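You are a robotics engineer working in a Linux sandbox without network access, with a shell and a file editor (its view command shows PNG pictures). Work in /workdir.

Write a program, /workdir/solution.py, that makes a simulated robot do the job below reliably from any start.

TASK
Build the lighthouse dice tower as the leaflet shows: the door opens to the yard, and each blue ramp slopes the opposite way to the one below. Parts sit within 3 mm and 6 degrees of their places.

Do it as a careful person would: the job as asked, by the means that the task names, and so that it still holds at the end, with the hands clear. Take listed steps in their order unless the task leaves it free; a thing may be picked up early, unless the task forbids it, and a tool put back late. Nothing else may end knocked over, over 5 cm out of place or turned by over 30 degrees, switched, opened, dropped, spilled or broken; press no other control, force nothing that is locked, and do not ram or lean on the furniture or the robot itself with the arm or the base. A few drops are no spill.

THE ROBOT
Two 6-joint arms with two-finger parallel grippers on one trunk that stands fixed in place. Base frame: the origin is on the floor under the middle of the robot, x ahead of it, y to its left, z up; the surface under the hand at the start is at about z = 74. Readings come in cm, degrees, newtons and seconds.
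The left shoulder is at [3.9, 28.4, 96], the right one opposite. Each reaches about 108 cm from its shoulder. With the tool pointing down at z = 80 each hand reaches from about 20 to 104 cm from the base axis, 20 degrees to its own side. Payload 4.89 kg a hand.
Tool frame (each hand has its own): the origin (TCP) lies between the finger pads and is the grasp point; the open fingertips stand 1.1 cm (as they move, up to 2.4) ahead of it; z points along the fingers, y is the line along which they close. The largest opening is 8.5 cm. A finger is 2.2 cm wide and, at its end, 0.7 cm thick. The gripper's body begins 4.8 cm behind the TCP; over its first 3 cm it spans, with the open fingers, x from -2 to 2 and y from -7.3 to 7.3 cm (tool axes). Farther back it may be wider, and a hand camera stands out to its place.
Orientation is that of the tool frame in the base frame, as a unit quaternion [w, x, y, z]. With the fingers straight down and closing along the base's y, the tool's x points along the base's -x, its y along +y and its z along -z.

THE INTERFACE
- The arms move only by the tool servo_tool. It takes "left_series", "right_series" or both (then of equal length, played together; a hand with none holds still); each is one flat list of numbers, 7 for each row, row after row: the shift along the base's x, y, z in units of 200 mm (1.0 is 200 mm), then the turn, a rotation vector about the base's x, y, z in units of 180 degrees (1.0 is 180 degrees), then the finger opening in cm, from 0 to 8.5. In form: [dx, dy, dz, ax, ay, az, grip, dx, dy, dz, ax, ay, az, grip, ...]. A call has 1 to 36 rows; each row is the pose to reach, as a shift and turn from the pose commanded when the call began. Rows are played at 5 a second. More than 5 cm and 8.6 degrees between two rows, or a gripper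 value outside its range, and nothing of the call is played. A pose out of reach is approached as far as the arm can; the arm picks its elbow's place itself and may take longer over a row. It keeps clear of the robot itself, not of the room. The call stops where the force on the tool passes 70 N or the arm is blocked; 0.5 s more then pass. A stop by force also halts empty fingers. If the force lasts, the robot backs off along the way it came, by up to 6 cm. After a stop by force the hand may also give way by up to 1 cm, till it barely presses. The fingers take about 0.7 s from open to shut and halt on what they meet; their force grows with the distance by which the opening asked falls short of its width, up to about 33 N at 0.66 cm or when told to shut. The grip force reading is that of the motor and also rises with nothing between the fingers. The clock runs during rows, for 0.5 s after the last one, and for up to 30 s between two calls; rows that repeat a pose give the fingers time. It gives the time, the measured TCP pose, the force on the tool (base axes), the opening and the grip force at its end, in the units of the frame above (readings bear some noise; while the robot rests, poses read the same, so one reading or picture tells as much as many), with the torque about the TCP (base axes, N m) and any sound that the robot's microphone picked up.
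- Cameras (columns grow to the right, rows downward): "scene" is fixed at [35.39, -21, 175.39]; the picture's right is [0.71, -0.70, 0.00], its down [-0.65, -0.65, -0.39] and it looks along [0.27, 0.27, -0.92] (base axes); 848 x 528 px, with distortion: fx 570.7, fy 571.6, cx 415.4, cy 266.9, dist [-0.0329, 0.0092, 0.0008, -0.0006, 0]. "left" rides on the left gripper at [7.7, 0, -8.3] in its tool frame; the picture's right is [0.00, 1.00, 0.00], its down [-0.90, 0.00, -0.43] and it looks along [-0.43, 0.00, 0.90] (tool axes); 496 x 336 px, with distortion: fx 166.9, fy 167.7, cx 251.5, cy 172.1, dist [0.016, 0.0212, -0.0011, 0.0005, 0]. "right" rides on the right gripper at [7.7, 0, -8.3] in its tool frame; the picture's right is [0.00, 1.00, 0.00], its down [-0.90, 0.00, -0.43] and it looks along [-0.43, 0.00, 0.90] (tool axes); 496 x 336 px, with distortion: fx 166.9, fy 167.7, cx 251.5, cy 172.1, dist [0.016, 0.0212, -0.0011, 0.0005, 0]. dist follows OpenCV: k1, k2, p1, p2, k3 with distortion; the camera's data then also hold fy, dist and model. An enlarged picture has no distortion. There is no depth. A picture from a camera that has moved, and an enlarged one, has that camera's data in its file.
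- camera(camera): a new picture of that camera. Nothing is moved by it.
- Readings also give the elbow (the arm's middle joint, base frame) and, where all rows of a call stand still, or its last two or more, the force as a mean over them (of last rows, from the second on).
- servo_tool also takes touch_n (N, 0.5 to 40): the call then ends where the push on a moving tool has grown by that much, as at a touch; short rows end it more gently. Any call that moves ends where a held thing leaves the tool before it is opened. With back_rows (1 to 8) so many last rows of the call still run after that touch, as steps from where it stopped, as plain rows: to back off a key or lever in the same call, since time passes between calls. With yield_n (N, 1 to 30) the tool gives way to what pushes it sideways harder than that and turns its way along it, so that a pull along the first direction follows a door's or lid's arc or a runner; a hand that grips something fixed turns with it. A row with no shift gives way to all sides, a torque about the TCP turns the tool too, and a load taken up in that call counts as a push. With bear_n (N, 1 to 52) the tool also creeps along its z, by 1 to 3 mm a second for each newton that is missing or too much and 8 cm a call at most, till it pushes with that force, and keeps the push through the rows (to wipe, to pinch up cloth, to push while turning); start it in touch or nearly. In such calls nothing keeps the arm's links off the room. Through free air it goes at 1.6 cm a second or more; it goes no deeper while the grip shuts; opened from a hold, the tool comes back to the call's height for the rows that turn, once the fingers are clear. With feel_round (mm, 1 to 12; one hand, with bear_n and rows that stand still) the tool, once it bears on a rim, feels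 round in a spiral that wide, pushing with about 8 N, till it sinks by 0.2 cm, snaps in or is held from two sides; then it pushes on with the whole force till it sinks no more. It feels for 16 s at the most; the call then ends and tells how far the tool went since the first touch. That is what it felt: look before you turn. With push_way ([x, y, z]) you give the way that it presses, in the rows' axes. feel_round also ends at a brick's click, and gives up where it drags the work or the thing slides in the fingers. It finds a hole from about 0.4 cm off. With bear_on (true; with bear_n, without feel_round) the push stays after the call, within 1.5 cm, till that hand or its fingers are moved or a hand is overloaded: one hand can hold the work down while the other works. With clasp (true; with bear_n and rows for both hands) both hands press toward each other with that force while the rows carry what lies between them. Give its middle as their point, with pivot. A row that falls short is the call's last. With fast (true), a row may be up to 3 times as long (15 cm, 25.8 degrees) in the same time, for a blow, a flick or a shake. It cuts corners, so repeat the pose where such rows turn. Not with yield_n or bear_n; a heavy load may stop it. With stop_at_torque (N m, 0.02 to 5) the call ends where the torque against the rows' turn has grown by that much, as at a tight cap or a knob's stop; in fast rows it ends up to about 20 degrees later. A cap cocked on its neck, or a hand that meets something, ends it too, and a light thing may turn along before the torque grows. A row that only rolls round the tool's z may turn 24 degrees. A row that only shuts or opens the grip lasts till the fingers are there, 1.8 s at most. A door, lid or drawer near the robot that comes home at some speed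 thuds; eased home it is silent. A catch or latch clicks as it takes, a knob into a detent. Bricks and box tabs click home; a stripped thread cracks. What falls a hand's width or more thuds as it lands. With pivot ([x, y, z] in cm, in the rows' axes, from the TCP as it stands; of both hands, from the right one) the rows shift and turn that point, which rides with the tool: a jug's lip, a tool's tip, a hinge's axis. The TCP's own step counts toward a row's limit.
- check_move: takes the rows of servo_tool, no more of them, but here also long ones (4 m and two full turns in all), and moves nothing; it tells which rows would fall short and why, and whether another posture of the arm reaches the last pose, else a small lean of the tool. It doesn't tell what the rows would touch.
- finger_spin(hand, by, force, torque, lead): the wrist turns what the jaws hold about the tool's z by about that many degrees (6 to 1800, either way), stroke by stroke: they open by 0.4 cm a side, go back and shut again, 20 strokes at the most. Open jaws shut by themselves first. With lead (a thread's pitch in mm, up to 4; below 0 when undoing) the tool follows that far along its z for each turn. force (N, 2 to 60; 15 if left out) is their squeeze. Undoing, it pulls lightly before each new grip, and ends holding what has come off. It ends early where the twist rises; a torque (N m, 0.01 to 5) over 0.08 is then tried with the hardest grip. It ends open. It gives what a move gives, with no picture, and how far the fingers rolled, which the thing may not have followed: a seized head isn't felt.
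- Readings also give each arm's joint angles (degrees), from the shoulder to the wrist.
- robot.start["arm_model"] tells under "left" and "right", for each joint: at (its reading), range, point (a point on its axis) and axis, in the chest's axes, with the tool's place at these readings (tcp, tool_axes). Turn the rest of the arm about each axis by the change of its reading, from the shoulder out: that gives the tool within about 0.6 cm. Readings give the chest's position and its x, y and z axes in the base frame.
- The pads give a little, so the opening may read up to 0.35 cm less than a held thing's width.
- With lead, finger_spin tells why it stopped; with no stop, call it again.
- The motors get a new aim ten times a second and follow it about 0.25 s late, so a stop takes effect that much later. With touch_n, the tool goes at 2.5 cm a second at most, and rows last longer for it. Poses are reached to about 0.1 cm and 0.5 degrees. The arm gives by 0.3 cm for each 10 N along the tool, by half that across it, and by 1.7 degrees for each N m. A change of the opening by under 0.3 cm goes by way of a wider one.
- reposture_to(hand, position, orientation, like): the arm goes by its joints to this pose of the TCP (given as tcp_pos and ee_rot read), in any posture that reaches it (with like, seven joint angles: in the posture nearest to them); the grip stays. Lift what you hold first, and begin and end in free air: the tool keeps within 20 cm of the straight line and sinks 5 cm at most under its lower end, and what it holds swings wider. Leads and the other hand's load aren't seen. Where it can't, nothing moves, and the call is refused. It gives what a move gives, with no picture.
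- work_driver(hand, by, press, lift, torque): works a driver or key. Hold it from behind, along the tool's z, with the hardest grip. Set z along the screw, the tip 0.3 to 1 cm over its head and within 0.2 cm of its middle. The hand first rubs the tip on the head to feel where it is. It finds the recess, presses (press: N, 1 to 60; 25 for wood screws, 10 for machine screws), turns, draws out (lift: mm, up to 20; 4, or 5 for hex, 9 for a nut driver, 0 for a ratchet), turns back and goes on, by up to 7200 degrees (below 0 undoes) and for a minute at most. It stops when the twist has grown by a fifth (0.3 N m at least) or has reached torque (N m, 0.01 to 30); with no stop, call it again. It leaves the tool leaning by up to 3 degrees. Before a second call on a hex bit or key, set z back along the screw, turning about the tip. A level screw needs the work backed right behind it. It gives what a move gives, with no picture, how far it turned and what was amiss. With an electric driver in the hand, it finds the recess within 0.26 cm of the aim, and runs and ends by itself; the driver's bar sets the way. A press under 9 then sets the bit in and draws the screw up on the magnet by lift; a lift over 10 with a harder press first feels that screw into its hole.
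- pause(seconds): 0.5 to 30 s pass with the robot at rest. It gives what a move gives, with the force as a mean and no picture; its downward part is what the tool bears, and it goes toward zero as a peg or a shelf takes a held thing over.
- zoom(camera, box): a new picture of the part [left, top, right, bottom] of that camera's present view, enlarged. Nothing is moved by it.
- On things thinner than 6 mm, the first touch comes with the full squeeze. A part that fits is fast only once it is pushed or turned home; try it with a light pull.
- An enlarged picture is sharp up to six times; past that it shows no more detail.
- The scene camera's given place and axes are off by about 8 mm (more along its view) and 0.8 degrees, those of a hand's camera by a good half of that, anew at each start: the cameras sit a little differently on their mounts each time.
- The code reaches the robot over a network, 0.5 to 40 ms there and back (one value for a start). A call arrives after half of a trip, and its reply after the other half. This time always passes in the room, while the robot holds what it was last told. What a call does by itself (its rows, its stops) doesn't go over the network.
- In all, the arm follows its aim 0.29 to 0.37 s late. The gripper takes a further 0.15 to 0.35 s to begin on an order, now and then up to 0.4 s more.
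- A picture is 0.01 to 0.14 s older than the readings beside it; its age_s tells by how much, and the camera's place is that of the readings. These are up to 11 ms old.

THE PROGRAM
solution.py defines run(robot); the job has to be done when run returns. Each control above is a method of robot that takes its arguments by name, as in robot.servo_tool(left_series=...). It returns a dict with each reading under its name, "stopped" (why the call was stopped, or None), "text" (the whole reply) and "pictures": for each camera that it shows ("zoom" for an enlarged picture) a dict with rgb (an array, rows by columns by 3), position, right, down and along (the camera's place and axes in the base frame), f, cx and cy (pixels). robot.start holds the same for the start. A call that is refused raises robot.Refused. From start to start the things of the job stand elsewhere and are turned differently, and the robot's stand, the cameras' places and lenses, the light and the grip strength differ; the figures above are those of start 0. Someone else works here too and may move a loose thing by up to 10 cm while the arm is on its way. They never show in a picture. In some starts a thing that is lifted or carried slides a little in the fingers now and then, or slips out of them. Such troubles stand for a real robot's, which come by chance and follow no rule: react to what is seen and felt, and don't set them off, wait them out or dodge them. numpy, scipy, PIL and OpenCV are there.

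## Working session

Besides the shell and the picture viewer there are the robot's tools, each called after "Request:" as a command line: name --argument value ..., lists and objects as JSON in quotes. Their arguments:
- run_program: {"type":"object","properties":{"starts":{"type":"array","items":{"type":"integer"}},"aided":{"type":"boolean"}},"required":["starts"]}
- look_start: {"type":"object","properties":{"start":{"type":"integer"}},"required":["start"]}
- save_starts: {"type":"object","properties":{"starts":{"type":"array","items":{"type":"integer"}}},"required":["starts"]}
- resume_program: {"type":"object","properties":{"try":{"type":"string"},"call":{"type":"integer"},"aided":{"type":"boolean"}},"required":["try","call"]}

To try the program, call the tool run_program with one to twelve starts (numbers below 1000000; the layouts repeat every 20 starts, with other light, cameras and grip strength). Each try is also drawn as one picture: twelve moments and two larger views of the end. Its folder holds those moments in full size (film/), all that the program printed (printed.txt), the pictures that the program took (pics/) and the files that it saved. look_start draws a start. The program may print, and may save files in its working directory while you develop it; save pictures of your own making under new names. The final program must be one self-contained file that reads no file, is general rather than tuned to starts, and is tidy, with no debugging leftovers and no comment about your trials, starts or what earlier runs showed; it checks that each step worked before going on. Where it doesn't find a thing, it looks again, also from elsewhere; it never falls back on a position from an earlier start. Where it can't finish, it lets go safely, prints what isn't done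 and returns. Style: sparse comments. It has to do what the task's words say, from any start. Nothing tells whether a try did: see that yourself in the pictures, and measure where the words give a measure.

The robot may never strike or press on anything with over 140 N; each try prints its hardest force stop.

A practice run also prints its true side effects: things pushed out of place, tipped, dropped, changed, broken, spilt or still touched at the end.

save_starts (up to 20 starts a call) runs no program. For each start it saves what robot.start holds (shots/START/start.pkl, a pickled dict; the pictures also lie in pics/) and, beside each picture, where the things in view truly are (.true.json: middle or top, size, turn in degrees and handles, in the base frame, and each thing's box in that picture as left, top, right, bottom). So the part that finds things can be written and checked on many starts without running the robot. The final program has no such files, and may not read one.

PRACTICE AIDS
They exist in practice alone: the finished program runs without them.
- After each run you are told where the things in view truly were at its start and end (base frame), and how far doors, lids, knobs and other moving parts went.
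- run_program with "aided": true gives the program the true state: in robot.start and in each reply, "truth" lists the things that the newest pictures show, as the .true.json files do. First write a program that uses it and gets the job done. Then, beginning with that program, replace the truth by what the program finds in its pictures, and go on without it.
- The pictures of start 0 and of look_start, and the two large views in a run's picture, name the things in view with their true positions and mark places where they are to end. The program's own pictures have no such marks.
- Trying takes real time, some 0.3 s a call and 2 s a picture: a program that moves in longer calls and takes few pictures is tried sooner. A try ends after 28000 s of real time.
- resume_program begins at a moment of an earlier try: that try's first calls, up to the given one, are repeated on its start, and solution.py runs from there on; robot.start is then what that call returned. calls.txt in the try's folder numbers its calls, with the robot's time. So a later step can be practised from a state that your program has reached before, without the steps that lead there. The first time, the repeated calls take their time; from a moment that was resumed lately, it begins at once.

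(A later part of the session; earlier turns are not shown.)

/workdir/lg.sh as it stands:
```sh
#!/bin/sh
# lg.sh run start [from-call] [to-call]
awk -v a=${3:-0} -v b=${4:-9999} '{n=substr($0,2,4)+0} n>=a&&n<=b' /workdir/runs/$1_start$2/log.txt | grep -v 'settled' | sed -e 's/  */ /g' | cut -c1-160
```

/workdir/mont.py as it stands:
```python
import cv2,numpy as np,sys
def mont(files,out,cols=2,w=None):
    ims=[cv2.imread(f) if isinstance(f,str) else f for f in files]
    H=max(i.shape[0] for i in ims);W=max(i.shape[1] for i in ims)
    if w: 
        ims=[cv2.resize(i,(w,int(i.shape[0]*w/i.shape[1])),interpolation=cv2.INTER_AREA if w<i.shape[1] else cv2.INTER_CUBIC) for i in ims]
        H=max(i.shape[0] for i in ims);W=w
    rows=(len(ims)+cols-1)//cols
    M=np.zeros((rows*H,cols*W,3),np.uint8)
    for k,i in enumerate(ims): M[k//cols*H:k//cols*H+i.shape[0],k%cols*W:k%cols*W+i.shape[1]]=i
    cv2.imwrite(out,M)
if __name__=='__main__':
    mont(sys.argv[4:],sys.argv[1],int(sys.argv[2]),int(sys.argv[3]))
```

```bash
cd /workdir && sed -n 1,330p src/d_task.py
```

```text
# ---------------------------------------------------------------- planning

def grasp(shape, face, lean):
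    """The tool's pose in the frame of the part that it holds."""
    drop = abs(np.cos(np.radians(lean))) + 1.1 * abs(np.sin(np.radians(lean)))
    if shape in (DECK, GALLERY):
        height = (.3 + drop if abs(lean) <= 90 else 1.8 - drop) + .2 * (shape is GALLERY)
    else:
        height = 4.7 if shape is LAMP else shape.high[2] - 1.6
    return backed(rigid(UP * height, (0, 0, face)) @ spin(y=lean) @ FLIP, tip_ahead(WIDTH[shape]) - 1)


def open_for(shape):
    return WIDTH[shape] + 1.8


def headroom(top):
    """How high over its seat a part is carried to pass over the top of the tower."""
    return top.high[2] - RISE[top] + 1.6


def common_hold(first, second):
    """The cheapest (cost, arm, face, lean) that suits a part in both of two places, or None."""
    both = [(first[key][0] + second[key][0], key[0], first[key][1], key[1]) for key in first if key in second]
    return min(both, key=lambda hold: hold[0], default=None)


class Room:
    """What is known of the table, and how the arms can move over it."""

    def __init__(self, robot):
        self.robot = robot
        self.arms = [Arm(robot, hand) for hand in HANDS]
        self.table = 74.
        self.tower, self.loose, self.fixtures, self.tubs = [], [], [], []
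        self.overviews, self.failed = [], []

    def other(self, arm):
        return self.arms[arm is self.arms[0]]

    def arm_for(self, point):
        return self.arms[int(point[1] < 0)]

    def clearance(self, arm, tool, opening, skip=(), seed=None):
        """Joint angles for a tool pose, and the least gap between the arm with its load and anything else."""
        joints = arm.solve(tool, seed)
        if joints is None:
            return None, -9
        hand, links = hand_balls(tool, opening), arm.link_balls(joints)
        balls = np.vstack([hand, links])
        floor = balls[:, 2] - balls[:, 3] - self.table - 1.5 * (balls[:, 3] > 1)
        own = norm(hand[:, None, :3] - links[:5, :3], axis=2) - hand[:, 3:] - links[:5, 3]
        if floor.min() < 0 or own.min() < 0:
            return joints, -9
        if arm.load and arm.load not in skip:
            shape = arm.load.shape
            hull = apply(tool @ arm.load.pose, list(product(*zip(shape.low, shape.middle, shape.high))))
            balls = np.vstack([balls, np.c_[hull, np.zeros(len(hull))]])
        things = self.tower + self.loose + self.fixtures
        return joints, min((t.gap(balls) for t in things if t not in skip), default=9)

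    def strain(self, arm, tool, shape, skip=(), steepest=62):
        """What it costs to take or leave a part with the tool at this pose; infinite where it can't be done."""
        slant, skip = tilt(tool @ FLIP), (*skip, arm.load)
        if slant > steepest or abs(tool[2, 1]) > .45:
            return np.inf
        joints, least = self.clearance(arm, tool, WIDTH[shape], skip)
        for pose in (tool, backed(tool, 3), backed(tool, 6), backed(tool, 9), shifted(tool, UP * 4),
                     shifted(tool, UP * 8)):
            if least < .1:
                return np.inf
            least = min(least, self.clearance(arm, pose, open_for(shape), skip, joints)[1])
        if least < .1:
            return np.inf
        failures = sum(distance(tool, bad) < 2 and abs(tool[:3, 1] @ bad[:3, 1]) > .9 for bad in self.failed)
        awkward = (slant / 15) ** 1.5 + (joints[5] / 140) ** 2 + max(0, 50 - joints[2]) / 12
        hand = np.vstack([hand_balls(backed(tool, length), open_for(shape)) for length in (0, 3, 6)])
        brushing = sum(8 * max(0, 1 - tub.gap(hand)) for tub in self.tubs)
        return awkward + 3 * max(0, 1.5 - least) + 12 * failures + brushing

    def holds(self, shape, pose, skip=(), steepest=62):
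        """The best (cost, face) for each arm, lean and set of like faces."""
        found, period = {}, 360 // len(shape.alike)
        for arm, face, lean in product(self.arms, range(0, 360, min(period, 90)), range(-165, 181, 15)):
            cost = self.strain(arm, pose @ grasp(shape, face, lean), shape, skip, steepest) + (lean / 45) ** 2
            if cost < found.get((arm, lean, face % period), (np.inf,))[0]:
                found[arm, lean, face % period] = cost, face
        return found

    def free_spots(self, near):
        """Places of bare table, well away from all things and from each other, the handiest first."""
        spots = grid(34, 84, -34, 34, 2, self.table)
        bare = np.zeros(len(spots))
        for view in self.overviews:
            size = int(10 * view.scale * view.shrink) | 1
            wood = cv2.erode(blur(view.colour(WOOD), 2), np.ones((size, size), np.uint8), borderValue=0)
            bare = np.maximum(bare, view.value_at(wood, spots))
        things = self.tower + self.loose + self.fixtures + self.tubs
        gaps = np.array([min(t.gap(np.array([[*s, 0]])) for t in things) for s in spots + UP])
        cost = norm(spots[:, :2] - (46, 0), axis=1) + .3 * norm(spots - near, axis=1) - 2 * gaps.clip(0, 10)
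        cost += 100 * (bare < .3) + 200 * (gaps < 6)
        chosen = []
        for spot in spots[np.argsort(cost)]:
            if len(chosen) < 3 and all(norm(spot - other) > 9 for other in chosen):
                chosen.append(spot)
        return chosen

    def plan(self, part, seat):
        """(cost, arm, face, lean, stopover): the hold on a part, and where to set it down first, if at all."""
        shape = part.shape
        here, there = self.holds(shape, part.pose, [part]), self.holds(shape, seat, [part], 47)
        if common_hold(here, there):
            return (*common_hold(here, there), None)
        for spot in self.free_spots(part.centre) if here and there else []:
            onward = [there]
            for rests in ([spin(z=a) for a in range(0, 360 // len(shape.alike), 45)],
                          [spin(z=a) @ rest for rest in on_its_side(shape) for a in range(0, 360, 45)]):
                stops = [(pose, self.holds(shape, pose, [part])) for pose in (shape.resting(r, spot) for r in rests)]
                stops = [(pose, holds, min((h[0] for h in (common_hold(holds, o) for o in onward) if h), default=None))
                         for pose, holds in stops]
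                stops = [stop for stop in stops if stop[2] is not None]
                ways = [(hold[0] + rest + 20, *hold[1:], pose) for pose, holds, rest in stops
                        for hold in [common_hold(here, holds)] if hold]
                if ways:
                    return min(ways, key=lambda way: way[0])
                onward += [stop[1] for stop in stops]
        return None

    def detours(self, arm, start, end):
        top, way = max(start[2], end[2]), (start - end)[:2]
        if not arm.load:
            yield []
        elif end[2] > start[2] + 2 and norm(way) > 13:
            near = end[:2] + way * 12 / norm(way)
            yield [((*near, start[2]), 1), ((*near, end[2]), 1)]
        for pull, rise in product((0, .15, .3), (0, 4, 9, 15, 22)):
            if top + rise < 118:
                a, b = (p[:2] + pull * ((20, 42 * arm.side) - p[:2]) for p in (start, end))
                yield [((*a, top + rise), pull), ((*b, top + rise), 1 - pull)]

    def route(self, arm, goal, opening):
        """A clear run of poses from where the arm is to the goal, or None."""
        start, (target, room) = arm.pose, self.clearance(arm, goal, opening)
        if room < .05:
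            return None
        twist = (target - arm.joints)[[0, 5]] @ arm.axes[[0, 5], 2]
        leaving = self.clearance(arm, start, opening, seed=arm.joints)[1]
        for stations in self.detours(arm, start[:3, 3], goal[:3, 3]):
            joints = arm.joints
            for pose in sweep(start, goal, 2, stations, twist):
                joints, gap = self.clearance(arm, pose, opening, seed=joints)
                needed = min(1.3, leaving - .1 + .2 * distance(pose, start), room - .1 + .2 * distance(pose, goal))
                if joints is None or gap < needed:
                    break
            else:
                return sweep(start, goal, 3.5 if arm.load else 4.5, stations, twist)
        return None

    def go(self, arm, goals, opening=None):
        """Takes the arm to the first of the goals to which there is a way."""
        for goal in goals:
            poses = self.route(arm, goal, arm.reading('opening') if opening is None else opening)
            if poses:
                return arm.play(poses, opening)
        raise Trouble(f'no clear way for the {arm.hand} arm')

    def park(self, arm):
        rest = placed(FLIP, (44, 50 * arm.side, self.table + 36))
        if distance(arm.pose, rest) > 1:
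            self.go(arm, [rest])

    def visit(self, arm, goals, opening=None):
        self.park(self.other(arm))
        self.go(arm, goals, opening)


# ---------------------------------------------------------------- the job

GOOD, SURE, PLAUSIBLE = .62, .5, .38
DOORWAY = .11
NUDGES = [[(0, 0), (0, 0)],
          [(0, 0), (.08, 0), (-.08, 0), (0, .08), (0, -.08)],
          [(0, 0), (.1, .1), (-.1, -.1), (.1, -.1), (-.1, .1)],
          [(0, 0), (.18, 0), (-.18, 0), (0, .18), (0, -.18)],
          [(0, 0), (.06, .06), (-.06, -.06), (.06, -.06), (-.06, .06)]]


def best_of(found):
    return max(found, key=lambda pair: pair[1], default=(None, 0))


def track(shape, pose, view, hops):
    """Candidates (pose, likeness) for a thing that is thought to have kept its pose."""
    near = fit(shape, pose, [view])
    return [(near, likeness(shape, near, [view]) + .01), polish(shape, pose, [view], hops)]


class Lookout(Room):
    """Finds the things and keeps track of them."""

    def __init__(self, robot):
        super().__init__(robot)
        self.ghosts, self.surveys, self.calibrated = [], 0, False

    @property
    def steps_left(self):
        return STEPS[max(len(self.tower), 1) - 1:]

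    @property
    def missing(self):
        needed = Counter(shape for shape, _ in self.steps_left)
        return needed - Counter(part.shape for part in self.loose)

    def seat(self):
        """Where the next part belongs: on the tower's top as last seen, turned as the leaflet shows."""
        top, wanted = self.tower[-1], bearing(self.tower[0].pose[:, 0]) + self.steps_left[0][1]
        turn = 90 * round(wrap(wanted - bearing(top.pose[:, 0])) / 90)
        return levelled(top.pose) @ rigid(UP * RISE[top.shape], (0, 0, turn))

    def survey(self):
        """Near and wide pictures of the whole table from above, from other places each time."""
        along, across = ((0, 23), (-6, 11), (5, 34), (-3, 0))[self.surveys % 4]
        self.surveys += 1
        near, wide = [], []
        for arm in self.arms:
            for x, ahead in ((42, 44), (58, 66), (74, 88)):
                y = across * arm.side
                self.visit(arm, [placed(FLIP, (x + along - back, y, self.table + 38)) for back in (0, 5, 10, 20)], 8.5)
                near.append(arm.look((ahead + along, y, self.table + 1), (62, 42), self.tower[1:]))
                if x > 50:
                    wide.append(arm.look((66, y + 15 * arm.side, self.table), (90, 60), self.tower[1:]))
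        self.overviews += near
        return near, wide

    def find_yard(self, views):
        positions = grid(34, 100, -44, 44, 1.2, self.table)
        felt = np.max([v.value_at(blur(v.colour(FELT), 5 * v.scale * v.shrink), positions) for v in views], 0)
        pose, rating = search_large(YARD, views, positions[felt > .04], [spin(z=a) for a in range(0, 360, 12)])
        if rating < .28:
            raise Trouble('the dice yard is not in sight')
        return levelled(pose)

    def find_leaflet(self, views):
        facing = [spin(z=a) @ LEAFLET_LEAN for a in range(-36, 37, 6)]
        pose, rating = search_large(LEAFLET, views, grid(60, 110, -40, 40, 1.5, self.table), facing)
        if rating > .25:
            self.fixtures = [Thing(LEAFLET, pose)]

    def find_tubs(self, views):
        facing = [spin(z=a) for a in range(0, 180, 10)]
        found = [search_large(TUB, views, grid(40, 100, 20, 75, 1.5, self.table) * (1, side, 1), facing)
                 for side in (1, -1)]
        self.tubs = [Thing(TUB, pose) for pose, rating in found if rating > .3]

    def calibrate(self, overviews):
        """Finds how the hand cameras sit, from pictures of the yard from several sides."""
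        yard, close = self.tower[0], []
        for arm in self.arms[::-1]:
            views = []
            for yaw, lean, roll, off, length in ((0, 0, 0, 12, 34), (0, 30, 0, 22, 26), (0, 0, 25 * arm.side, 24, 27),
                                                 (80, 0, 0, 20, 28), (-80, 0, 0, 20, 28)):
                self.visit(arm, [arm.aimed(yard.centre, length + more, yaw * part, lean + tip, roll, off)
                                 for part, tip, more in product((1, .6), (0, 15), (0, 6))])
                views.append(arm.look(yard.centre, 25))
            pose = fit(YARD, jitter(YARD, yard.pose, views[:1], (.7, .7, .7, 0, 0, 2)), views[:1], spread=STANDING)
            for count in (2, 3, 5):
                pose = fit(YARD, pose, views[:count], (1, 1, .7, .5, .4, .3, .2), STANDING, [arm.mount])
            close += views
        pose = fit(YARD, pose, close + overviews, (.5, .4, .3, .3, .2, .2, .15, .1, .1, .07), STANDING,
                   [arm.mount for arm in self.arms])
        if sorted(likeness(YARD, pose, [view]) for view in close)[2] < SURE:
            for arm in self.arms:
                arm.mount[:] = np.eye(4)
            raise Trouble('the pictures of the yard do not agree')
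        yard.pose, self.table, self.calibrated = levelled(pose), pose[2, 3], True

    def credit(self, thing, score):
        """A candidate's score, cut where something else is known to be or nothing was found before."""
        yard, ball = self.tower[0], np.array([[*thing.centre, 0]])
        if (any(norm(thing.centre - part.centre) < 3.5 for part in self.loose)
                or any(fixture.gap(ball) < 1 for fixture in self.fixtures)
                or norm((thing.centre - yard.pose[:3, 3])[:2]) < 4):
            return 0
        if thing.shape is DECK and yard.gap(np.array([[*thing.centre[:2], self.table + 1, 0]])) < 0:
            score *= .8
        return score * .85 ** sum(g.shape is thing.shape and norm(g.centre - thing.centre) < 3 for g in self.ghosts)

    def take_stock(self, views, positions, tumbled, least=PLAUSIBLE):
        """Adds those of the missing parts that the pictures show."""
        found = [(Thing(shape, grounded(shape, pose, view, self.table)), score)
                 for view, shape in product(views, self.missing)
                 for pose, score in search(shape, view, positions + UP * .45, 5 if shape is DECK else 4, tumbled)]
        for thing, score in sorted(found, key=lambda pair: -self.credit(*pair)):
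            if self.missing[thing.shape] and self.credit(thing, score) > least:
                self.loose.append(thing)

    def whole_table(self):
        return grid(24, 108, -56, 56, .6, self.table)

    def get_bearings(self):
        for arm in self.arms:
            arm.glide(placed(arm.pose, (*arm.pose[:2, 3], max(arm.pose[2, 3], self.table + 34))), 4.5)
        near, wide = self.survey()
        self.tower = [Thing(YARD, self.find_yard(near))]
        self.find_leaflet(near)
        self.calibrate(near)
        self.find_leaflet(near)
        self.find_tubs(wide)
        for tumbled in (False, True):
            self.take_stock(near, self.whole_table(), tumbled)

    def look_around(self, point):
        """Looks for missing parts within a hand's span of the point."""
        arm = self.arm_for(point)
        way = bearing(point - arm.pivots[0])
        self.visit(arm, [arm.aimed(point, length, way + yaw, lean, off=16)
                         for length, lean, yaw in product((34, 42), (0, 15, 30), (0, 60, -60))], 8.5)
        positions = grid(point[0] - 16, point[0] + 16, point[1] - 16, point[1] + 16, .6, self.table)
        self.take_stock([arm.look(point, 38, self.tower[1:])], positions, True, SURE)

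    def seek_anew(self, part):
        self.loose.remove(part)
        self.look_around(part.centre)
        self.ghosts.append(part)

    def inspect(self, arm, part):
        """A close look at a loose part. Tells whether it is still about where it was."""
        shape, (x, y, _) = part.shape, part.centre
```

```bash
cd /workdir && sed -n 331,630p src/d_task.py
```

```text
        view = arm.look(part.centre, 11)
        found = [polish(shape, part.pose, [view], 14)]
        if found[0][1] < GOOD or tilt(found[0][0]) > 8:
            found += search(shape, view, grid(x - 2, x + 2, y - 2, y + 2, .4, self.table + .45), 1, True, 8)
        pose, score = best_of(found)
        if score < SURE:
            self.seek_anew(part)
            return False
        part.pose = shape.nearest_alike(pose, part.pose)
        return True

    def find_door(self, arm, part):
        """Looks at the walls of the standing door storey in turn, and sets its pose by the one with the door."""
        upend = rigid(UP * part.shape.high, (180, 0, 0))
        standing = part.pose if tilt(part.pose) < 90 else part.pose @ upend
        guesses = []
        for pose in (standing @ spin(z=quarter) for quarter in (0, 180, 90, 270)):
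            wall, way = apply(pose, (2.6, 0, 2)), bearing(-pose[:3, 0])
            try:
                self.visit(arm, [arm.aimed(wall, length, way + yaw, off=off)
                                 for length, off, yaw in product((20, 26, 33), (42, 32), (0, 20, -20))], 8.5)
            except Trouble:
                guesses.append((pose, DOORWAY / 2))
                continue
            view = arm.look(part.centre, 11)
            pose, score = best_of(track(part.shape, pose, view, 4))
            if score < PLAUSIBLE:
                return
            guesses += [(guess, doorway(guess, view)) for guess in (pose, pose @ upend)]
            if best_of(guesses)[1] > DOORWAY:
                break
        part.pose, part.door_found = best_of(guesses)[0], True

    def look_in_hand(self, arm, hops=2):
        """Measures how the load sits between the fingers. Tells whether it has stayed as it was."""
        shape, tool = arm.load.shape, arm.pose
        view, expected = arm.look(apply(tool, arm.load.centre), 10, with_load=False), tool @ arm.load.pose

        def clamped(pose):
            local = inv(tool) @ pose
            askew = abs(local[1, 2]) if shape is LAMP else norm(np.sort(abs(local[1, :3]))[:2])
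            return askew < .1 and abs(shape.centre(local)[1]) < .5

        found = [pair for pair in track(shape, expected, view, hops) if clamped(pair[0])]
        for turn, slide in product((0, 15, -15, 35, -35), ((0, 0, .8), (0, 0, -.8), (.8, 0, 0), (-.8, 0, 0), (0, 0, 2))):
            if best_of(found)[1] < GOOD:
                pose, score = polish(shape, tool @ rigid(slide, (0, turn, 0)) @ arm.load.pose, [view])
                found.append((pose, (score - .03) * clamped(pose)))
        pose, score = best_of(found)
        if score < SURE:
            raise Trouble(f'the {shape.name} cannot be made out in the hand')
        pose = shape.nearest_alike(pose, expected)
        arm.load.pose = inv(tool) @ pose
        return distance(pose, expected) < .4 and norm(turn_between(pose, expected)) < 3.5

    def sight_tower(self, arm, tool):
        """Measures the tower's top from beside the pose of the tool that is to set the load on."""
        top = self.tower[-1]
        points, back = apply(top.pose, top.shape.points), np.cross(tool[:3, 1], UP)
        points = points[norm(points - self.seat()[:3, 3], axis=1) < 4.5]
        ranked = []
        for rise, far, side in product((0, 3, 7), (4, 6, 8, 10, -4), (0, 7, -7)):
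            pose = shifted(tool, UP * (headroom(top.shape) + rise) + back * far + tool[:3, 1] * side)
            camera = pose @ arm.camera
            local = apply(inv(camera), points)
            seen = (abs(local[:, :2]) < local[:, 2:] * (1.1, .85)).all(1)
            for faces, at in arm.blockers(pose):
                seen &= in_sight(apply(inv(at), points), apply(inv(at), camera[:3, 3]), faces)
            ranked.append((pose, seen.mean() - .012 * distance(pose, tool)))
        self.visit(arm, [pose for pose, _ in sorted(ranked, key=lambda pair: -pair[1])])
        view = arm.look(self.seat()[:3, 3], 13 if top.shape is YARD else 10, self.tower[-2:-1])
        starts = top.pose, jitter(top.shape, top.pose, [view], (.4, .4, .05, 0, 0, 2))
        fits = [fit(top.shape, start, [view], spread=(3, 3, .1, .01, .01, 20)) for start in starts]
        pose, score = best_of((pose, likeness(top.shape, pose, [view])) for pose in fits)
        if score < SURE or abs(pose[2, 3] - top.pose[2, 3]) > .3:
            raise Trouble('the top of the tower is not where it was')
        top.pose = levelled(pose)

    def check_top(self, arm):
        """Tells whether the top part is there at all. If it is missing or askew, it no longer counts as built."""
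        top = self.tower[-1]
        pose, score = best_of(track(top.shape, top.pose, arm.look(top.centre, 11, self.tower[-2:-1]), 8))
        there = score > SURE and pose[2, 3] > top.pose[2, 3] - .6
        if there:
            top.pose = pose
            if top.shape is DOOR_STOREY:
                self.find_door(arm, top)
        self.tower.pop()
        seat = self.seat()
        pose = top.shape.nearest_alike(top.pose, seat)
        if there and (abs(pose - seat)[:3, 3] < (.4, .4, .24)).all() and norm(turn_between(pose, seat)) < 4:
            self.tower.append(Thing(top.shape, placed(levelled(pose), (*pose[:2, 3], seat[2, 3]))))
        elif there:
            self.loose.append(top)
        return there

    def recount(self, most, least):
        """Looks for the top of a tower of this many parts, then of fewer. Tells whether it found one."""
        arm, axis = self.arm_for(self.tower[0].centre), self.tower[0].pose[:2, 3]
        self.loose = [part for part in self.loose if norm(part.centre[:2] - axis) > 4]
        while self.steps_left and len(self.tower) <= most:
            self.tower.append(Thing(self.steps_left[0][0], self.seat()))
        while len(self.tower) > max(least, 1):
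            self.visit(arm, [arm.aimed(self.tower[-1].centre, length, yaw)
                             for length, yaw in product((19, 24, 30), (0, 40, -40))], 8.5)
            if self.check_top(arm):
                return True
        return False

    def refind_yard(self):
        views = self.survey()[0]
        pose = self.find_yard(views)
        arm, views = self.arm_for(pose[:3, 3]), []
        for yaw in (50, -50):
            self.visit(arm, [arm.aimed(YARD.centre(pose), length, yaw, off=20) for length in (48, 52)])
            views.append(arm.look(YARD.centre(pose), 25))
        pose = jitter(YARD, placed(pose, (*pose[:2, 3], self.table)), views, (.5, .5, 0, 0, 0, 2))
        self.tower = [Thing(YARD, levelled(fit(YARD, pose, views, spread=(3, 3, .01, .01, .01, 20))))]


class Builder(Lookout):
    def __init__(self, robot):
        super().__init__(robot)
        self.highest, self.lost_at = 0, None

    def choose(self, parts):
        """The one of these like parts to take next, with its plan."""
        plans = []
        for part in sorted(parts, key=lambda p: distance(p.pose, self.seat())):
            if part.shape is LAMP and tilt(part.pose) > 8:
                part.pose = part.pose @ spin(z=bearing(part.pose[2]))
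            plan = self.plan(part, self.seat())
            if plan:
                plans.append((plan[0] + distance(part.pose, self.seat()) / 4, part, *plan[1:]))
            if plan and plan[0] < 10:
                break
        if not plans:
            self.seek_anew(parts[0])
            raise Trouble(f'no way to take the {parts[0].shape.name}')
        return min(plans, key=lambda plan: plan[0])[1:]

    def pick(self, arm, part, hold):
        """Takes the part and lifts it. Tells whether it was where the plan had it."""
        shape, planned = part.shape, part.pose @ hold
        self.visit(arm, [backed(planned, 9)], open_for(shape))
        if not self.inspect(arm, part):
            return False
        tool = part.pose @ hold
        if (distance(tool, planned) > 1.5 or norm(turn_between(tool, planned)) > 12
                or self.strain(arm, tool, shape, [part]) == np.inf):
            return False
        arm.glide(backed(tool, 6))
        if not arm.glide(backed(tool, .6), .5, touch=4) or not arm.glide(tool, .2, touch=4):
            if distance(arm.pose, tool) > .5:
                self.failed.append(tool)
                arm.glide(backed(arm.pose, 6))
                raise Trouble(f'the fingers met something on the way to the {shape.name}')
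        arm.set_grip(0)
        if abs(arm.reading('opening') - WIDTH[shape]) > .4:
            self.failed.append(tool)
            arm.set_grip(max(open_for(shape), arm.reading('opening') + 1))
            arm.glide(backed(arm.pose, 7))
            raise Trouble(f'the fingers did not close on the {shape.name}')
        self.loose.remove(part)
        arm.load = Thing(shape, inv(arm.pose) @ part.pose)
        arm.load.pose[1, 3] -= arm.load.centre[1]
        arm.glide(shifted(arm.pose, UP * 7.5), 1.5)
        self.look_in_hand(arm, 8)
        return True

    def let_go(self, arm):
        thing = Thing(arm.load.shape, arm.pose @ arm.load.pose)
        arm.load = None
        arm.set_grip(open_for(thing.shape))
        arm.glide(backed(arm.pose, 7), 1.5)
        return thing

    def set_down(self, arm, choices):
        """Sets the load on the table at one of the poses of the first choice that has any within reach."""
        shape = arm.load.shape
        for rests in choices:
            tools = [rest @ alike @ inv(arm.load.pose) for rest in rests for alike in shape.alike]
            costs = [self.strain(arm, shifted(tool, UP * .4), shape, steepest=70) for tool in tools]
            if min(costs) < np.inf:
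                break
        self.visit(arm, [shifted(tools[k], UP * 5) for k in np.argsort(costs) if costs[k] < np.inf])
        above = arm.pose
        if arm.glide(shifted(above, -UP * 4), .5, touch=3):
            arm.glide(shifted(above, -UP * 6.2), .15, touch=3)
        self.loose.append(self.let_go(arm))

    def setting(self, arm, height=0., nudge=(0, 0)):
        """The tool pose that has the load this high over its seat."""
        return shifted(self.seat() @ inv(arm.load.pose), (*nudge, height))

    def choose_way_round(self, arm):
        shape = arm.load.shape
        poses = [arm.load.pose @ alike for alike in shape.alike]
        costs = [self.strain(arm, self.seat() @ inv(pose), shape, steepest=55) for pose in poses]
        if min(costs) == np.inf:
            raise Trouble(f'the {shape.name} cannot be set on as it is held')
        arm.load.pose = poses[np.argmin(costs)]

    def insert(self, arm):
        """Sets the load onto the tower, feeling whether it goes all the way down."""
        above = headroom(self.tower[-1].shape)
        for nudges in NUDGES:
            self.choose_way_round(arm)
            self.sight_tower(arm, self.setting(arm))
            if not self.look_in_hand(arm):
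                continue
            arm.glide(self.setting(arm, above))
            if not arm.glide(self.setting(arm, LIP + .5), .4, touch=3):
                arm.glide(shifted(arm.pose, UP * .8))
            for nudge in nudges:
                if not self.look_in_hand(arm):
                    break
                ready = self.setting(arm, LIP + .3, nudge)
                if arm.pose[2, 3] < ready[2, 3] - .1:
                    arm.glide(placed(arm.pose, (*arm.pose[:2, 3], ready[2, 3])))
                arm.settle(ready)
                arm.glide(shifted(arm.pose, -UP * (LIP + .7)), .12, touch=2.5)
                if arm.pose[2, 3] - self.setting(arm)[2, 3] < .25:
                    return
                arm.glide(shifted(arm.pose, UP * .5), .25)
            arm.glide(shifted(arm.pose, UP * max(1, self.setting(arm, above)[2, 3] - arm.pose[2, 3])), 1)
        raise Trouble(f'the {arm.load.shape.name} does not go on')

    def advance(self):
        """Brings the next part onto the tower, or one move nearer to it."""
        shape = self.steps_left[0][0]
        parts = [part for part in self.loose if part.shape is shape]
        if not parts:
            raise Trouble(f'the {shape.name} is not in sight')
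        if shape is DOOR_STOREY and not parts[0].door_found and abs(parts[0].pose[2, 2]) > .9:
            self.find_door(self.arm_for(parts[0].centre), parts[0])
        part, arm, face, lean, stopover = self.choose(parts)
        if not self.pick(arm, part, grasp(shape, face, lean)):
            return
        if stopover is not None:
            return self.set_down(arm, [[stopover]])
        self.highest = max(self.highest, len(self.tower))
        self.insert(arm)
        self.tower.append(self.let_go(arm))
        if not self.check_top(arm):
            raise Trouble(f'the {shape.name} is not on the tower')

    def review(self):
        """After a mishap: finds what stands of the tower, and the parts that are missing."""
        built = len(self.tower) - 1
        if not self.recount(self.highest, built):
            self.refind_yard()
            self.recount(self.highest, 1)
        if self.missing and self.lost_at is not None:
            self.look_around(self.lost_at)
        self.lost_at = None
        if self.missing:
            self.take_stock(self.survey()[0], self.whole_table(), True)

    def free_hands(self):
        for arm in self.arms:
            if arm.load and arm.reading('opening') < WIDTH[arm.load.shape] - .8:
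                self.lost_at, arm.load = np.r_[arm.pose[:2, 3], self.table + 2], None
                arm.set_grip(open_for(DECK))
            if arm.load:
                shape, spots = arm.load.shape, self.free_spots(arm.pose[:3, 3])
                as_held = [spin(z=a) @ FLIP @ arm.load.pose for a in range(0, 360, 15)]
                self.set_down(arm, [[shape.resting(turn, spot) for spot in spots for turn in turns[::3]]
                                    for turns in postures(shape, True) + [as_held]])

    def work(self):
        fault, troubles, in_doubt = None, 0, False
        for _ in range(90):
            if not self.steps_left and not in_doubt or troubles > 14:
                break
            try:
                self.free_hands()
                if not self.calibrated:
                    self.get_bearings()
                elif in_doubt:
                    self.review()
                else:
                    self.advance()
                in_doubt = False
            except (Trouble, self.robot.Refused) as trouble:
                fault, troubles, in_doubt = trouble, troubles + 1, True
        for step in (self.free_hands, *(partial(self.park, arm) for arm in self.arms)):
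            with suppress(Trouble, self.robot.Refused):
                step()
        if self.steps_left or in_doubt:
            print(f'Not done: {fault}. Still to be set on:', ', '.join(shape.name for shape, _ in self.steps_left))


def run(robot):
    Builder(robot).work()
```

```bash
cd /workdir && ./lg.sh 013 106 0 70 | head -30; echo ...; ./lg.sh 013 106 255 400; ls runs/013_start106 | head -80 | tr '\n' ' '
```

```text
[ 43 63.8 14] calibrated [61.82 7.49 73.99] yaw -90.0 tilt 0.0 [(array([0.21, 0.18, 0.04]), array([ 0.03, -0.29, -0.24])), (array([ 0.78, -0.31, 0.2 ]), array([
[ 43 63.8 17] tubs ['[69.56 52.36 74.33] yaw 0.6 tilt 0.0', '[ 69.71 -48.29 74.48] yaw 0.2 tilt 0.0']
[ 43 63.8 37] stock white storey [ 44.25 -30.54 74.1 ] yaw 73.7 tilt 2.1
[ 43 63.8 37] stock ramp deck [ 46.3 -10.34 74.04] yaw 27.6 tilt 1.0
[ 43 63.8 37] stock green door storey [ 59.42 -12.6 74.78] yaw 167.9 tilt 0.4
[ 43 63.8 37] stock red storey [61.76 32.77 74.64] yaw 53.3 tilt 0.9
[ 43 63.8 37] stock white storey [51.8 34.56 74.57] yaw 9.1 tilt 11.6
[ 43 63.8 37] stock ramp deck [ 62.91 -29.74 74.73] yaw 131.0 tilt 0.4
[ 43 63.8 37] stock black gallery [73.43 1.43 74.02] yaw 37.6 tilt 0.6
[ 43 63.8 37] stock ramp deck [77.55 33.98 74.65] yaw -20.9 tilt 10.0
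[ 43 63.8 37] stock lamp room [ 76.26 -33.34 75.73] yaw 7.6 tilt 79.0
[ 46 95.7 38] door [ 59.38 -12.59 74.83] yaw 167.9 tilt 0.1 0.51 like 0.83 d=[ 0.08 0.02 -0.07] yaw 168.0 tilt 0
[ 46 95.7 40] CHOSE green door storey [ 59.38 -12.59 74.83] yaw 167.9 tilt 0.1 left (90, 0) False
[ 49 105.5 40] inspect True [ 59.34 -12.63 74.9 ] yaw 167.8 tilt 0.3 like 0.78 d=[ 0.04 -0.02 -0. ] yaw 168.0 tilt 0
[ 55 115.9 41] inhand [0.013, 0.034, 1.951] [-0.01 0.04 -4.45] yaw -89.9 tilt 0.2 5.2 like 0.77 d=[ 0.05 -0.07 -0.05] yaw 168.0 tilt 0
[ 57 120.9 41] tower [61.83 7.48 73.98] yaw -90.0 tilt 0.0 moved [ 0.01 -0.01 -0.01] like 0.69 d=[ 0.04 -0.02 0.03] yaw -90.0 tilt 0
[ 58 120.9 41] inhand [-0.043, -0.026, 1.946] [ 0.01 -0.03 -4.45] yaw -89.9 tilt 0.7 5.2 like 0.70 d=[ 0.05 0.01 -0.08] yaw -90.0 tilt 0
[ 61 125.0 42] inhand [-0.032, -0.022, 1.944] [ 0.04 -0.01 -4.44] yaw -89.8 tilt 0.3 5.2 like 0.76 d=[ 0.1 -0.06 -0.1 ] yaw -90.0 tilt 1
[ 67 133.2 42] touch at [61.84 7.55 79.78] short 0.38 [0.3, -0.4, 1.2]
[ 67 133.2 42] INSERTED [ 0.01 0.04 -0.04] q [ 19.8 36.3 95.5 131.5 89.7 19.5]
...
[258 427.6 78] touch at [61.81 7.49 96.59] short 0.4 [0.1, 0.5, 0.1]
[258 427.6 78] INSERTED [-0.01 0.03 0.06] q [ 31.3 37. 66.2 102.5 90.2 31.1]
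[261 431.7 78] confirm True levels 8 [61.81 7.49 94.31] yaw -89.9 tilt 0.5 like 0.80 d=[ 0.02 -0.02 0.11] yaw -180.0 tilt 0
[261 431.7 86] CHOSE lamp room [ 76.26 -33.34 75.73] yaw -178.2 tilt 79.0 right (180, -75) [46. -2.55 75.74] yaw 90.0 tilt 79.0
[263 443.1 88] inspect True [ 76.25 -33.27 75.68] yaw -178.0 tilt 79.0 like 0.66 d=[ 0.1 0.02 -0.12] yaw 93.0 tilt 79
[269 455.3 89] inhand [2.086, 0.005, 1.524] [-4.61 -0.02 -2.15] yaw -179.5 tilt 76.1 5.11 like 0.69 d=[ 0.03 -0.02 -0.03] yaw 94.0 tilt 79
[272 465.8 89] touch at [46.03 2.13 77.63] short 1.14 [0.0, -0.3, 0.6]
[274 469.7 89] SET DOWN [46.02 -2.59 75.72] yaw -90.0 tilt 79.1
[274 469.7 92] CHOSE lamp room [46.02 -2.59 75.72] yaw -89.9 tilt 79.1 right (180, -30) False
[276 475.0 93] inspect True [46.17 -2.61 75.73] yaw -90.2 tilt 78.8 like 0.80 d=[-0.02 0.04 -0.07] yaw -178.0 tilt 79
[282 486.5 94] inhand [1.043, -0.013, 2.917] [-2.37 -0.02 -5.16] yaw -180.0 tilt 30.6 4.98 like 0.65 d=[-0.01 0.02 0.02] yaw -177.0 tilt 79
[285 494.3 94] tower [61.77 7.47 94.29] yaw -89.8 tilt 0.0 moved [-0.04 -0.02 0.09] like 0.71 d=[-0.03 -0.03 0.09] yaw -180.0 tilt 0
[286 494.3 94] inhand [0.988, -0.007, 2.926] [-2.31 -0.01 -5.17] yaw -135.0 tilt 30.5 4.98 like 0.66 d=[0.02 0.04 0.04] yaw 150.0 tilt 0
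[289 498.1 95] inhand [0.981, -0.022, 2.94] [-2.3 -0.04 -5.18] yaw -134.9 tilt 30.4 4.98 like 0.70 d=[ 0.01 0.03 -0.03] yaw 150.0 tilt 0
[293 504.1 95] touch at [ 61.25 7. 100.68] short 0.39 [-0.3, 0.0, 1.8]
[293 504.1 95] INSERTED [-0.06 -0.03 -0.1 ] q [ 28.2 23.3 94.7 147.2 81.3 -14.5]
[296 508.0 95] confirm True levels 9 [61.71 7.43 95.05] yaw -98.6 tilt 0.3 like 0.79 d=[0. 0.03 0.05] yaw 150.0 tilt 0
[297 511.9 95] END
calls.txt film film.png log.txt o046_door.jpg o049_inspect.jpg o055_hand.jpg o057_tower.jpg o058_hand.jpg o061_hand.jpg o072_door.jpg o074_inspect.jpg o080_hand.jpg o082_tower.jpg o083_hand.jpg o086_hand.jpg o096_hand.jpg o108_tower.jpg o109_hand.jpg o112_hand.jpg o123_confirm.jpg o125_inspect.jpg o131_hand.jpg o133_tower.jpg o134_hand.jpg o137_hand.jpg o148_confirm.jpg o150_inspect.jpg o156_hand.jpg o158_tower.jpg o159_hand.jpg o162_hand.jpg o173_confirm.jpg o175_inspect.jpg o181_hand.jpg o183_tower.jpg o184_hand.jpg o187_hand.jpg o193_confirm.jpg o196_inspect.jpg o202_hand.jpg o204_tower.jpg o205_hand.jpg o208_hand.jpg o214_confirm.jpg o216_inspect.jpg o222_hand.jpg o224_tower.jpg o225_hand.jpg o228_hand.jpg o239_confirm.jpg o241_inspect.jpg o247_hand.jpg o249_tower.jpg o250_hand.jpg o253_hand.jpg o261_confirm.jpg o263_inspect.jpg o269_hand.jpg o276_inspect.jpg o282_hand.jpg o285_tower.jpg o286_hand.jpg o289_hand.jpg o296_confirm.jpg pics printed.txt solution.py views.pkl 
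```

```bash
cd /workdir && ./lg.sh 013 107 145 300
```

```text
[146 268.4 74] inspect True [77.53 15.09 73.97] yaw 80.8 tilt 0.6 like 0.78 d=[-0.06 0. -0.03] yaw 171.0 tilt 0
[152 279.2 74] inhand [-0.076, -0.06, 1.568] [ 0.07 -0.06 -3.57] yaw -179.9 tilt 0.3 5.18 like 0.78 d=[-0.08 -0.12 -0.18] yaw 171.0 tilt 0
[154 284.6 74] tower [66.48 17.45 84.64] yaw -89.1 tilt 0.0 moved [-0.33 0. 0.04] like 0.54 d=[-0.42 -0.05 -0.01] yaw -89.0 tilt 0
[155 284.6 75] inhand SLID [0.005, -0.023, 2.166] [-0.01 -0.02 -4.17] yaw -90.0 tilt 0.1 5.18 like 0.79 d=[-0.04 -0.05 -0.13] yaw -89.0 tilt 1
[157 286.9 75] tower [66.47 17.42 84.65] yaw -89.1 tilt 0.0 moved [-0.01 -0.03 0.01] like 0.51 d=[-0.43 -0.08 -0. ] yaw -89.0 tilt 0
[158 286.9 75] inhand [0.035, -0.03, 2.178] [-0.05 -0.03 -4.18] yaw -90.0 tilt 0.5 5.18 like 0.77 d=[ 0.02 -0.02 -0.13] yaw -89.0 tilt 0
[161 290.7 75] inhand [0.036, 0.004, 2.14] [-0.05 0. -4.14] yaw -90.1 tilt 0.4 5.18 like 0.79 d=[ 0. -0.03 -0.15] yaw -89.0 tilt 0
[167 297.8 75] touch at [66.5 17.37 90.52] short 0.87 [0.0, -0.3, -0.4]
[169 299.3 76] inhand [0.02, -0.043, 2.158] [-0.03 -0.04 -4.16] yaw -90.1 tilt 0.3 5.18 like 0.79 d=[-0.02 -0.05 -0.12] yaw -89.0 tilt 0
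[177 308.8 76] touch at [66.66 17.5 90.54] short 0.84 [0.1, 0.0, 1.1]
[179 310.2 76] inhand [-0.0, -0.053, 2.163] [-0.01 -0.06 -4.16] yaw -90.0 tilt 0.3 5.18 like 0.79 d=[-0.05 -0.07 -0.07] yaw -89.0 tilt 0
[187 319.6 76] touch at [66.36 17.54 90.56] short 0.88 [-0.7, 0.3, 0.9]
[189 321.1 76] inhand [0.003, -0.012, 2.16] [-0.02 -0.01 -4.16] yaw -89.9 tilt 0.4 5.18 like 0.79 d=[-0.05 0.02 -0.15] yaw -89.0 tilt 0
[197 330.4 76] touch at [66.53 17.56 90.53] short 0.87 [-1.2, -0.4, 0.3]
[199 331.9 76] inhand [-0.006, -0.016, 2.178] [-0. -0. -4.18] yaw -89.9 tilt 0.4 5.18 like 0.78 d=[ 0.02 -0.06 -0.1 ] yaw -89.0 tilt 0
[203 337.1 76] touch at [66.45 17.4 90.56] short 0.8 [0.2, -0.2, 1.4]
[207 342.3 77] tower [66.71 17.43 84.63] yaw -88.8 tilt 0.0 moved [ 0.24 0.01 -0.02] like 0.58 d=[-0.09 0.03 -0.02] yaw -89.0 tilt 0
[208 342.3 77] inhand [-0.001, -0.02, 2.195] [-0.01 -0.02 -4.2 ] yaw -90.0 tilt 0.3 5.18 like 0.79 d=[-0.05 -0. -0.17] yaw -89.0 tilt 0
[211 346.1 77] inhand [0.048, -0.048, 2.161] [-0.06 -0.05 -4.16] yaw -90.0 tilt 0.4 5.18 like 0.79 d=[-0.07 -0.01 -0.16] yaw -89.0 tilt 0
[219 356.6 77] touch at [66.7 17.52 89.98] short 0.25 [0.0, 0.0, 0.9]
[219 356.6 77] INSERTED [-0.03 0.04 -0.11] q [ 10.2 27.8 92. 120.4 90.1 11.4]
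[222 360.5 77] confirm True levels 5 [66.69 17.43 85.86] yaw -88.9 tilt 0.6 like 0.72 d=[-0.02 -0.05 -0.14] yaw -89.0 tilt 0
[222 360.5 79] CHOSE ramp deck [ 78.1 -20.48 74.62] yaw -11.3 tilt 2.2 right (270, 0) False
[225 369.2 80] inspect True [ 78.09 -20.56 74.87] yaw -12.5 tilt 0.7 like 0.83 d=[ 0.01 -0.05 0.02] yaw -12.0 tilt 0
[231 380.0 81] inhand [-0.071, 0.038, 0.652] [ 0.08 0.05 -2.3 ] yaw 90.1 tilt 0.6 5.8 like 0.67 d=[-0.01 -0.1 -0.05] yaw -12.0 tilt 0
[234 387.0 81] tower [66.74 17.53 85.93] yaw -89.1 tilt 0.0 moved [0.05 0.1 0.01] like 0.78 d=[ 0.04 0.03 -0.07] yaw -89.0 tilt 0
[235 387.0 81] inhand [0.001, 0.021, 1.022] [-0. 0.03 -2.67] yaw 90.4 tilt 0.3 5.8 like 0.69 d=[ 0. -0.01 -0.07] yaw 91.0 tilt 1
[238 390.3 82] inhand [0.024, 0.004, 1.004] [-0.03 0.01 -2.65] yaw 90.0 tilt 0.3 5.8 like 0.72 d=[-0.01 0. -0.06] yaw 91.0 tilt 0
[246 400.2 82] touch at [66.77 17.52 92.32] short 0.64 [0.6, -0.4, 0.3]
[246 400.2 82] INSERTED [-0.01 -0.01 0.23] q [35.4 55.5 39.5 94.9 90.1 34.2]
[249 404.4 83] confirm True levels 6 [66.67 17.5 89.46] yaw 91.0 tilt 0.3 like 0.79 d=[-0.03 0.01 0.01] yaw 91.0 tilt 0
[249 404.4 84] CHOSE white storey [ 67.45 -17.36 74.99] yaw 68.2 tilt 0.3 left (270, 0) False
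[252 415.3 85] inspect True [ 67.55 -17.32 74.84] yaw 68.0 tilt 0.5 like 0.75 d=[-0.07 -0.02 -0.06] yaw 158.0 tilt 0
[258 426.0 85] inhand [-0.021, -0.044, 1.443] [ 0.02 -0.04 -3.44] yaw 90.2 tilt 0.1 5.19 like 0.77 d=[-0.07 -0.03 -0.11] yaw 158.0 tilt 0
[260 430.8 85] TROUBLE in sight_tower Trouble('the top of the tower is not where it was')
[261 437.2 87] STOPPED stopped in row 19 (left hand): the held thing left the tool; the commanded pose is now the measured one
[261 437.2 87] TROUBLE in play Trouble('the white storey slipped out')
[264 443.8 87] confirm False levels 6 [66.67 17.5 90.73] yaw -89.0 tilt 0.0 like 0.21 d=[-0.03 0. 1.63] yaw 91.0 tilt 0
[266 445.3 88] confirm True levels 6 [66.66 17.49 89.4 ] yaw 91.0 tilt 0.3 like 0.72 d=[-0.05 -0.01 -0.05] yaw 91.0 tilt 0
[269 451.6 89] stock white storey [52.14 -7.99 73.99] yaw 45.1 tilt 0.9
[269 451.6 89] around [52.2 -8. 75.94] None
[269 451.6 89] REVIEWED 6 [66.78 17.47 73.8 ] yaw -89.6 tilt 0.0
[269 451.6 90] CHOSE white storey [52.14 -7.99 73.99] yaw 45.1 tilt 0.9 left (270, 0) False
[272 460.8 91] inspect True [52.17 -8.06 73.89] yaw 45.0 tilt 0.5 like 0.79 d=[-0.04 -0.04 -0.11] yaw 135.0 tilt 0
[278 471.6 91] inhand [0.04, -0.051, 1.412] [-0.03 -0.05 -3.41] yaw 89.9 tilt 0.3 5.18 like 0.74 d=[ 0.02 -0.06 -0.09] yaw 135.0 tilt 0
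[280 476.5 92] tower [66.65 17.47 89.42] yaw 91.1 tilt 0.0 moved [-0.01 -0.02 -0.01] like 0.56 d=[-0.05 -0.03 -0.03] yaw 91.0 tilt 0
[281 476.5 92] inhand [0.075, -0.059, 1.439] [-0.08 -0.06 -3.44] yaw -90.1 tilt 0.1 5.18 like 0.64 d=[-0.02 -0.01 -0.09] yaw -179.0 tilt 1
[284 480.5 92] inhand [0.088, -0.01, 1.384] [-0.09 -0.01 -3.38] yaw -90.0 tilt 0.1 5.18 like 0.65 d=[-0.05 0.01 -0.11] yaw -179.0 tilt 0
[292 490.1 92] touch at [66.73 17.44 94.43] short 0.68 [0.4, 0.1, -0.1]
[294 491.6 93] inhand [0.111, 0.003, 1.41] [-0.11 0. -3.41] yaw -90.1 tilt 0.0 5.18 like 0.63 d=[-0.07 0.03 -0.08] yaw -179.0 tilt 0
[300 499.0 93] touch at [66.7 17.39 94.47] short 0.72 [0.3, 0.4, 0.0]
```

```bash
cd /workdir && R=runs/013_start107; python3 mont.py /tmp/m.png 3 520 $R/o102_tower.jpg $R/o154_tower.jpg $R/o207_tower.jpg $R/o260_trouble.jpg $R/o280_tower.jpg $R/o057_tower.jpg; cat dev/lib.py; cat dev/ed.py
```

```text
import sys,glob,pickle,time,os
import numpy as np,cv2
sys.path.insert(0,'/workdir')
from mont import mont
src=''.join(open(f).read() for f in sorted(glob.glob('/workdir/src/[a-y]_*.py')))
exec(compile(src,'sol','exec'),globals())
KIND={'green door storey':DOOR_STOREY,'white storey':WHITE_STOREY,'red storey':RED_STOREY,'ramp deck':DECK,'black gallery':GALLERY,'yellow lamp room':LAMP,'dice yard':YARD}
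def draw(view,items,k=1.5,gain=1.5):
    im=cv2.resize(np.clip((view.image[...,::-1]/255)**.75*255*1.1,0,255).astype(np.uint8),None,fx=k,fy=k,interpolation=cv2.INTER_CUBIC)
    for sh,p,txt in items:
        eye=apply(inv(p),view.pose[:3,3]); W=apply(p,sh.points); ok=sh.edges_seen(eye)&view.open_to(W)
        for u in view.project(W[ok]): cv2.circle(im,tuple(np.round(((u+.5)*k-.5)*8).astype(int)),6,(0,255,255),-1,cv2.LINE_AA,3)
        u=view.project(sh.centre(p))*k
        cv2.putText(im,txt,(int(u[0])-30,int(u[1])),0,.45,(255,0,255),1,cv2.LINE_AA)
    return im
def data(s): return pickle.load(open(f'/workdir/runs/009_start{s}/data.pkl','rb'))
STARTS=[100,102,103,109,110,111,114,119,124,137]
import json
from PIL import Image
def picture(path):
    p=json.load(open(path[:-4]+'.json')); p['rgb']=np.array(Image.open(path).convert('RGB')); return p
def parts_of(shape,pose,view):
    _,_,o,w=match_edges(shape,pose,view,.1)
    e=(w*np.exp(-(o/max(1,.06*view.scale))**2)).sum()/(15+len(w))
    spots=apply(pose,shape.spots); seen=view.open_to(spots)&in_sight(shape.spots,apply(inv(pose),view.pose[:3,3]),shape.faces)
    return round(float(e),2),{int(k):round(float(view.value_at(view.colour(k),spots[seen&(shape.colours==k)]).mean()),2) for k in np.unique(shape.colours[seen])}
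def views_of(run): 
    for n,tag,name,p,pic,depth,mount,bl in pickle.load(open(f'{run}/views.pkl','rb')):
        yield n,tag,[s for s in KIND.values() if s.name==name][0],p,View(pic,depth,mount,bl)
g,b,c,d,z=('/workdir/src/'+n for n in ('a_geom.py','b_see.py','c_arm.py','d_task.py','z_debug.py'))
def sub(f,a,b):
    s=open(f).read(); assert s.count(a)==1,(f,a,s.count(a)); open(f,'w').write(s.replace(a,b))
def between(f,a,b,new):
    s=open(f).read(); i=s.index(a); j=s.index(b,i) if b else len(s); open(f,'w').write(s[:i]+new+s[j:])
```

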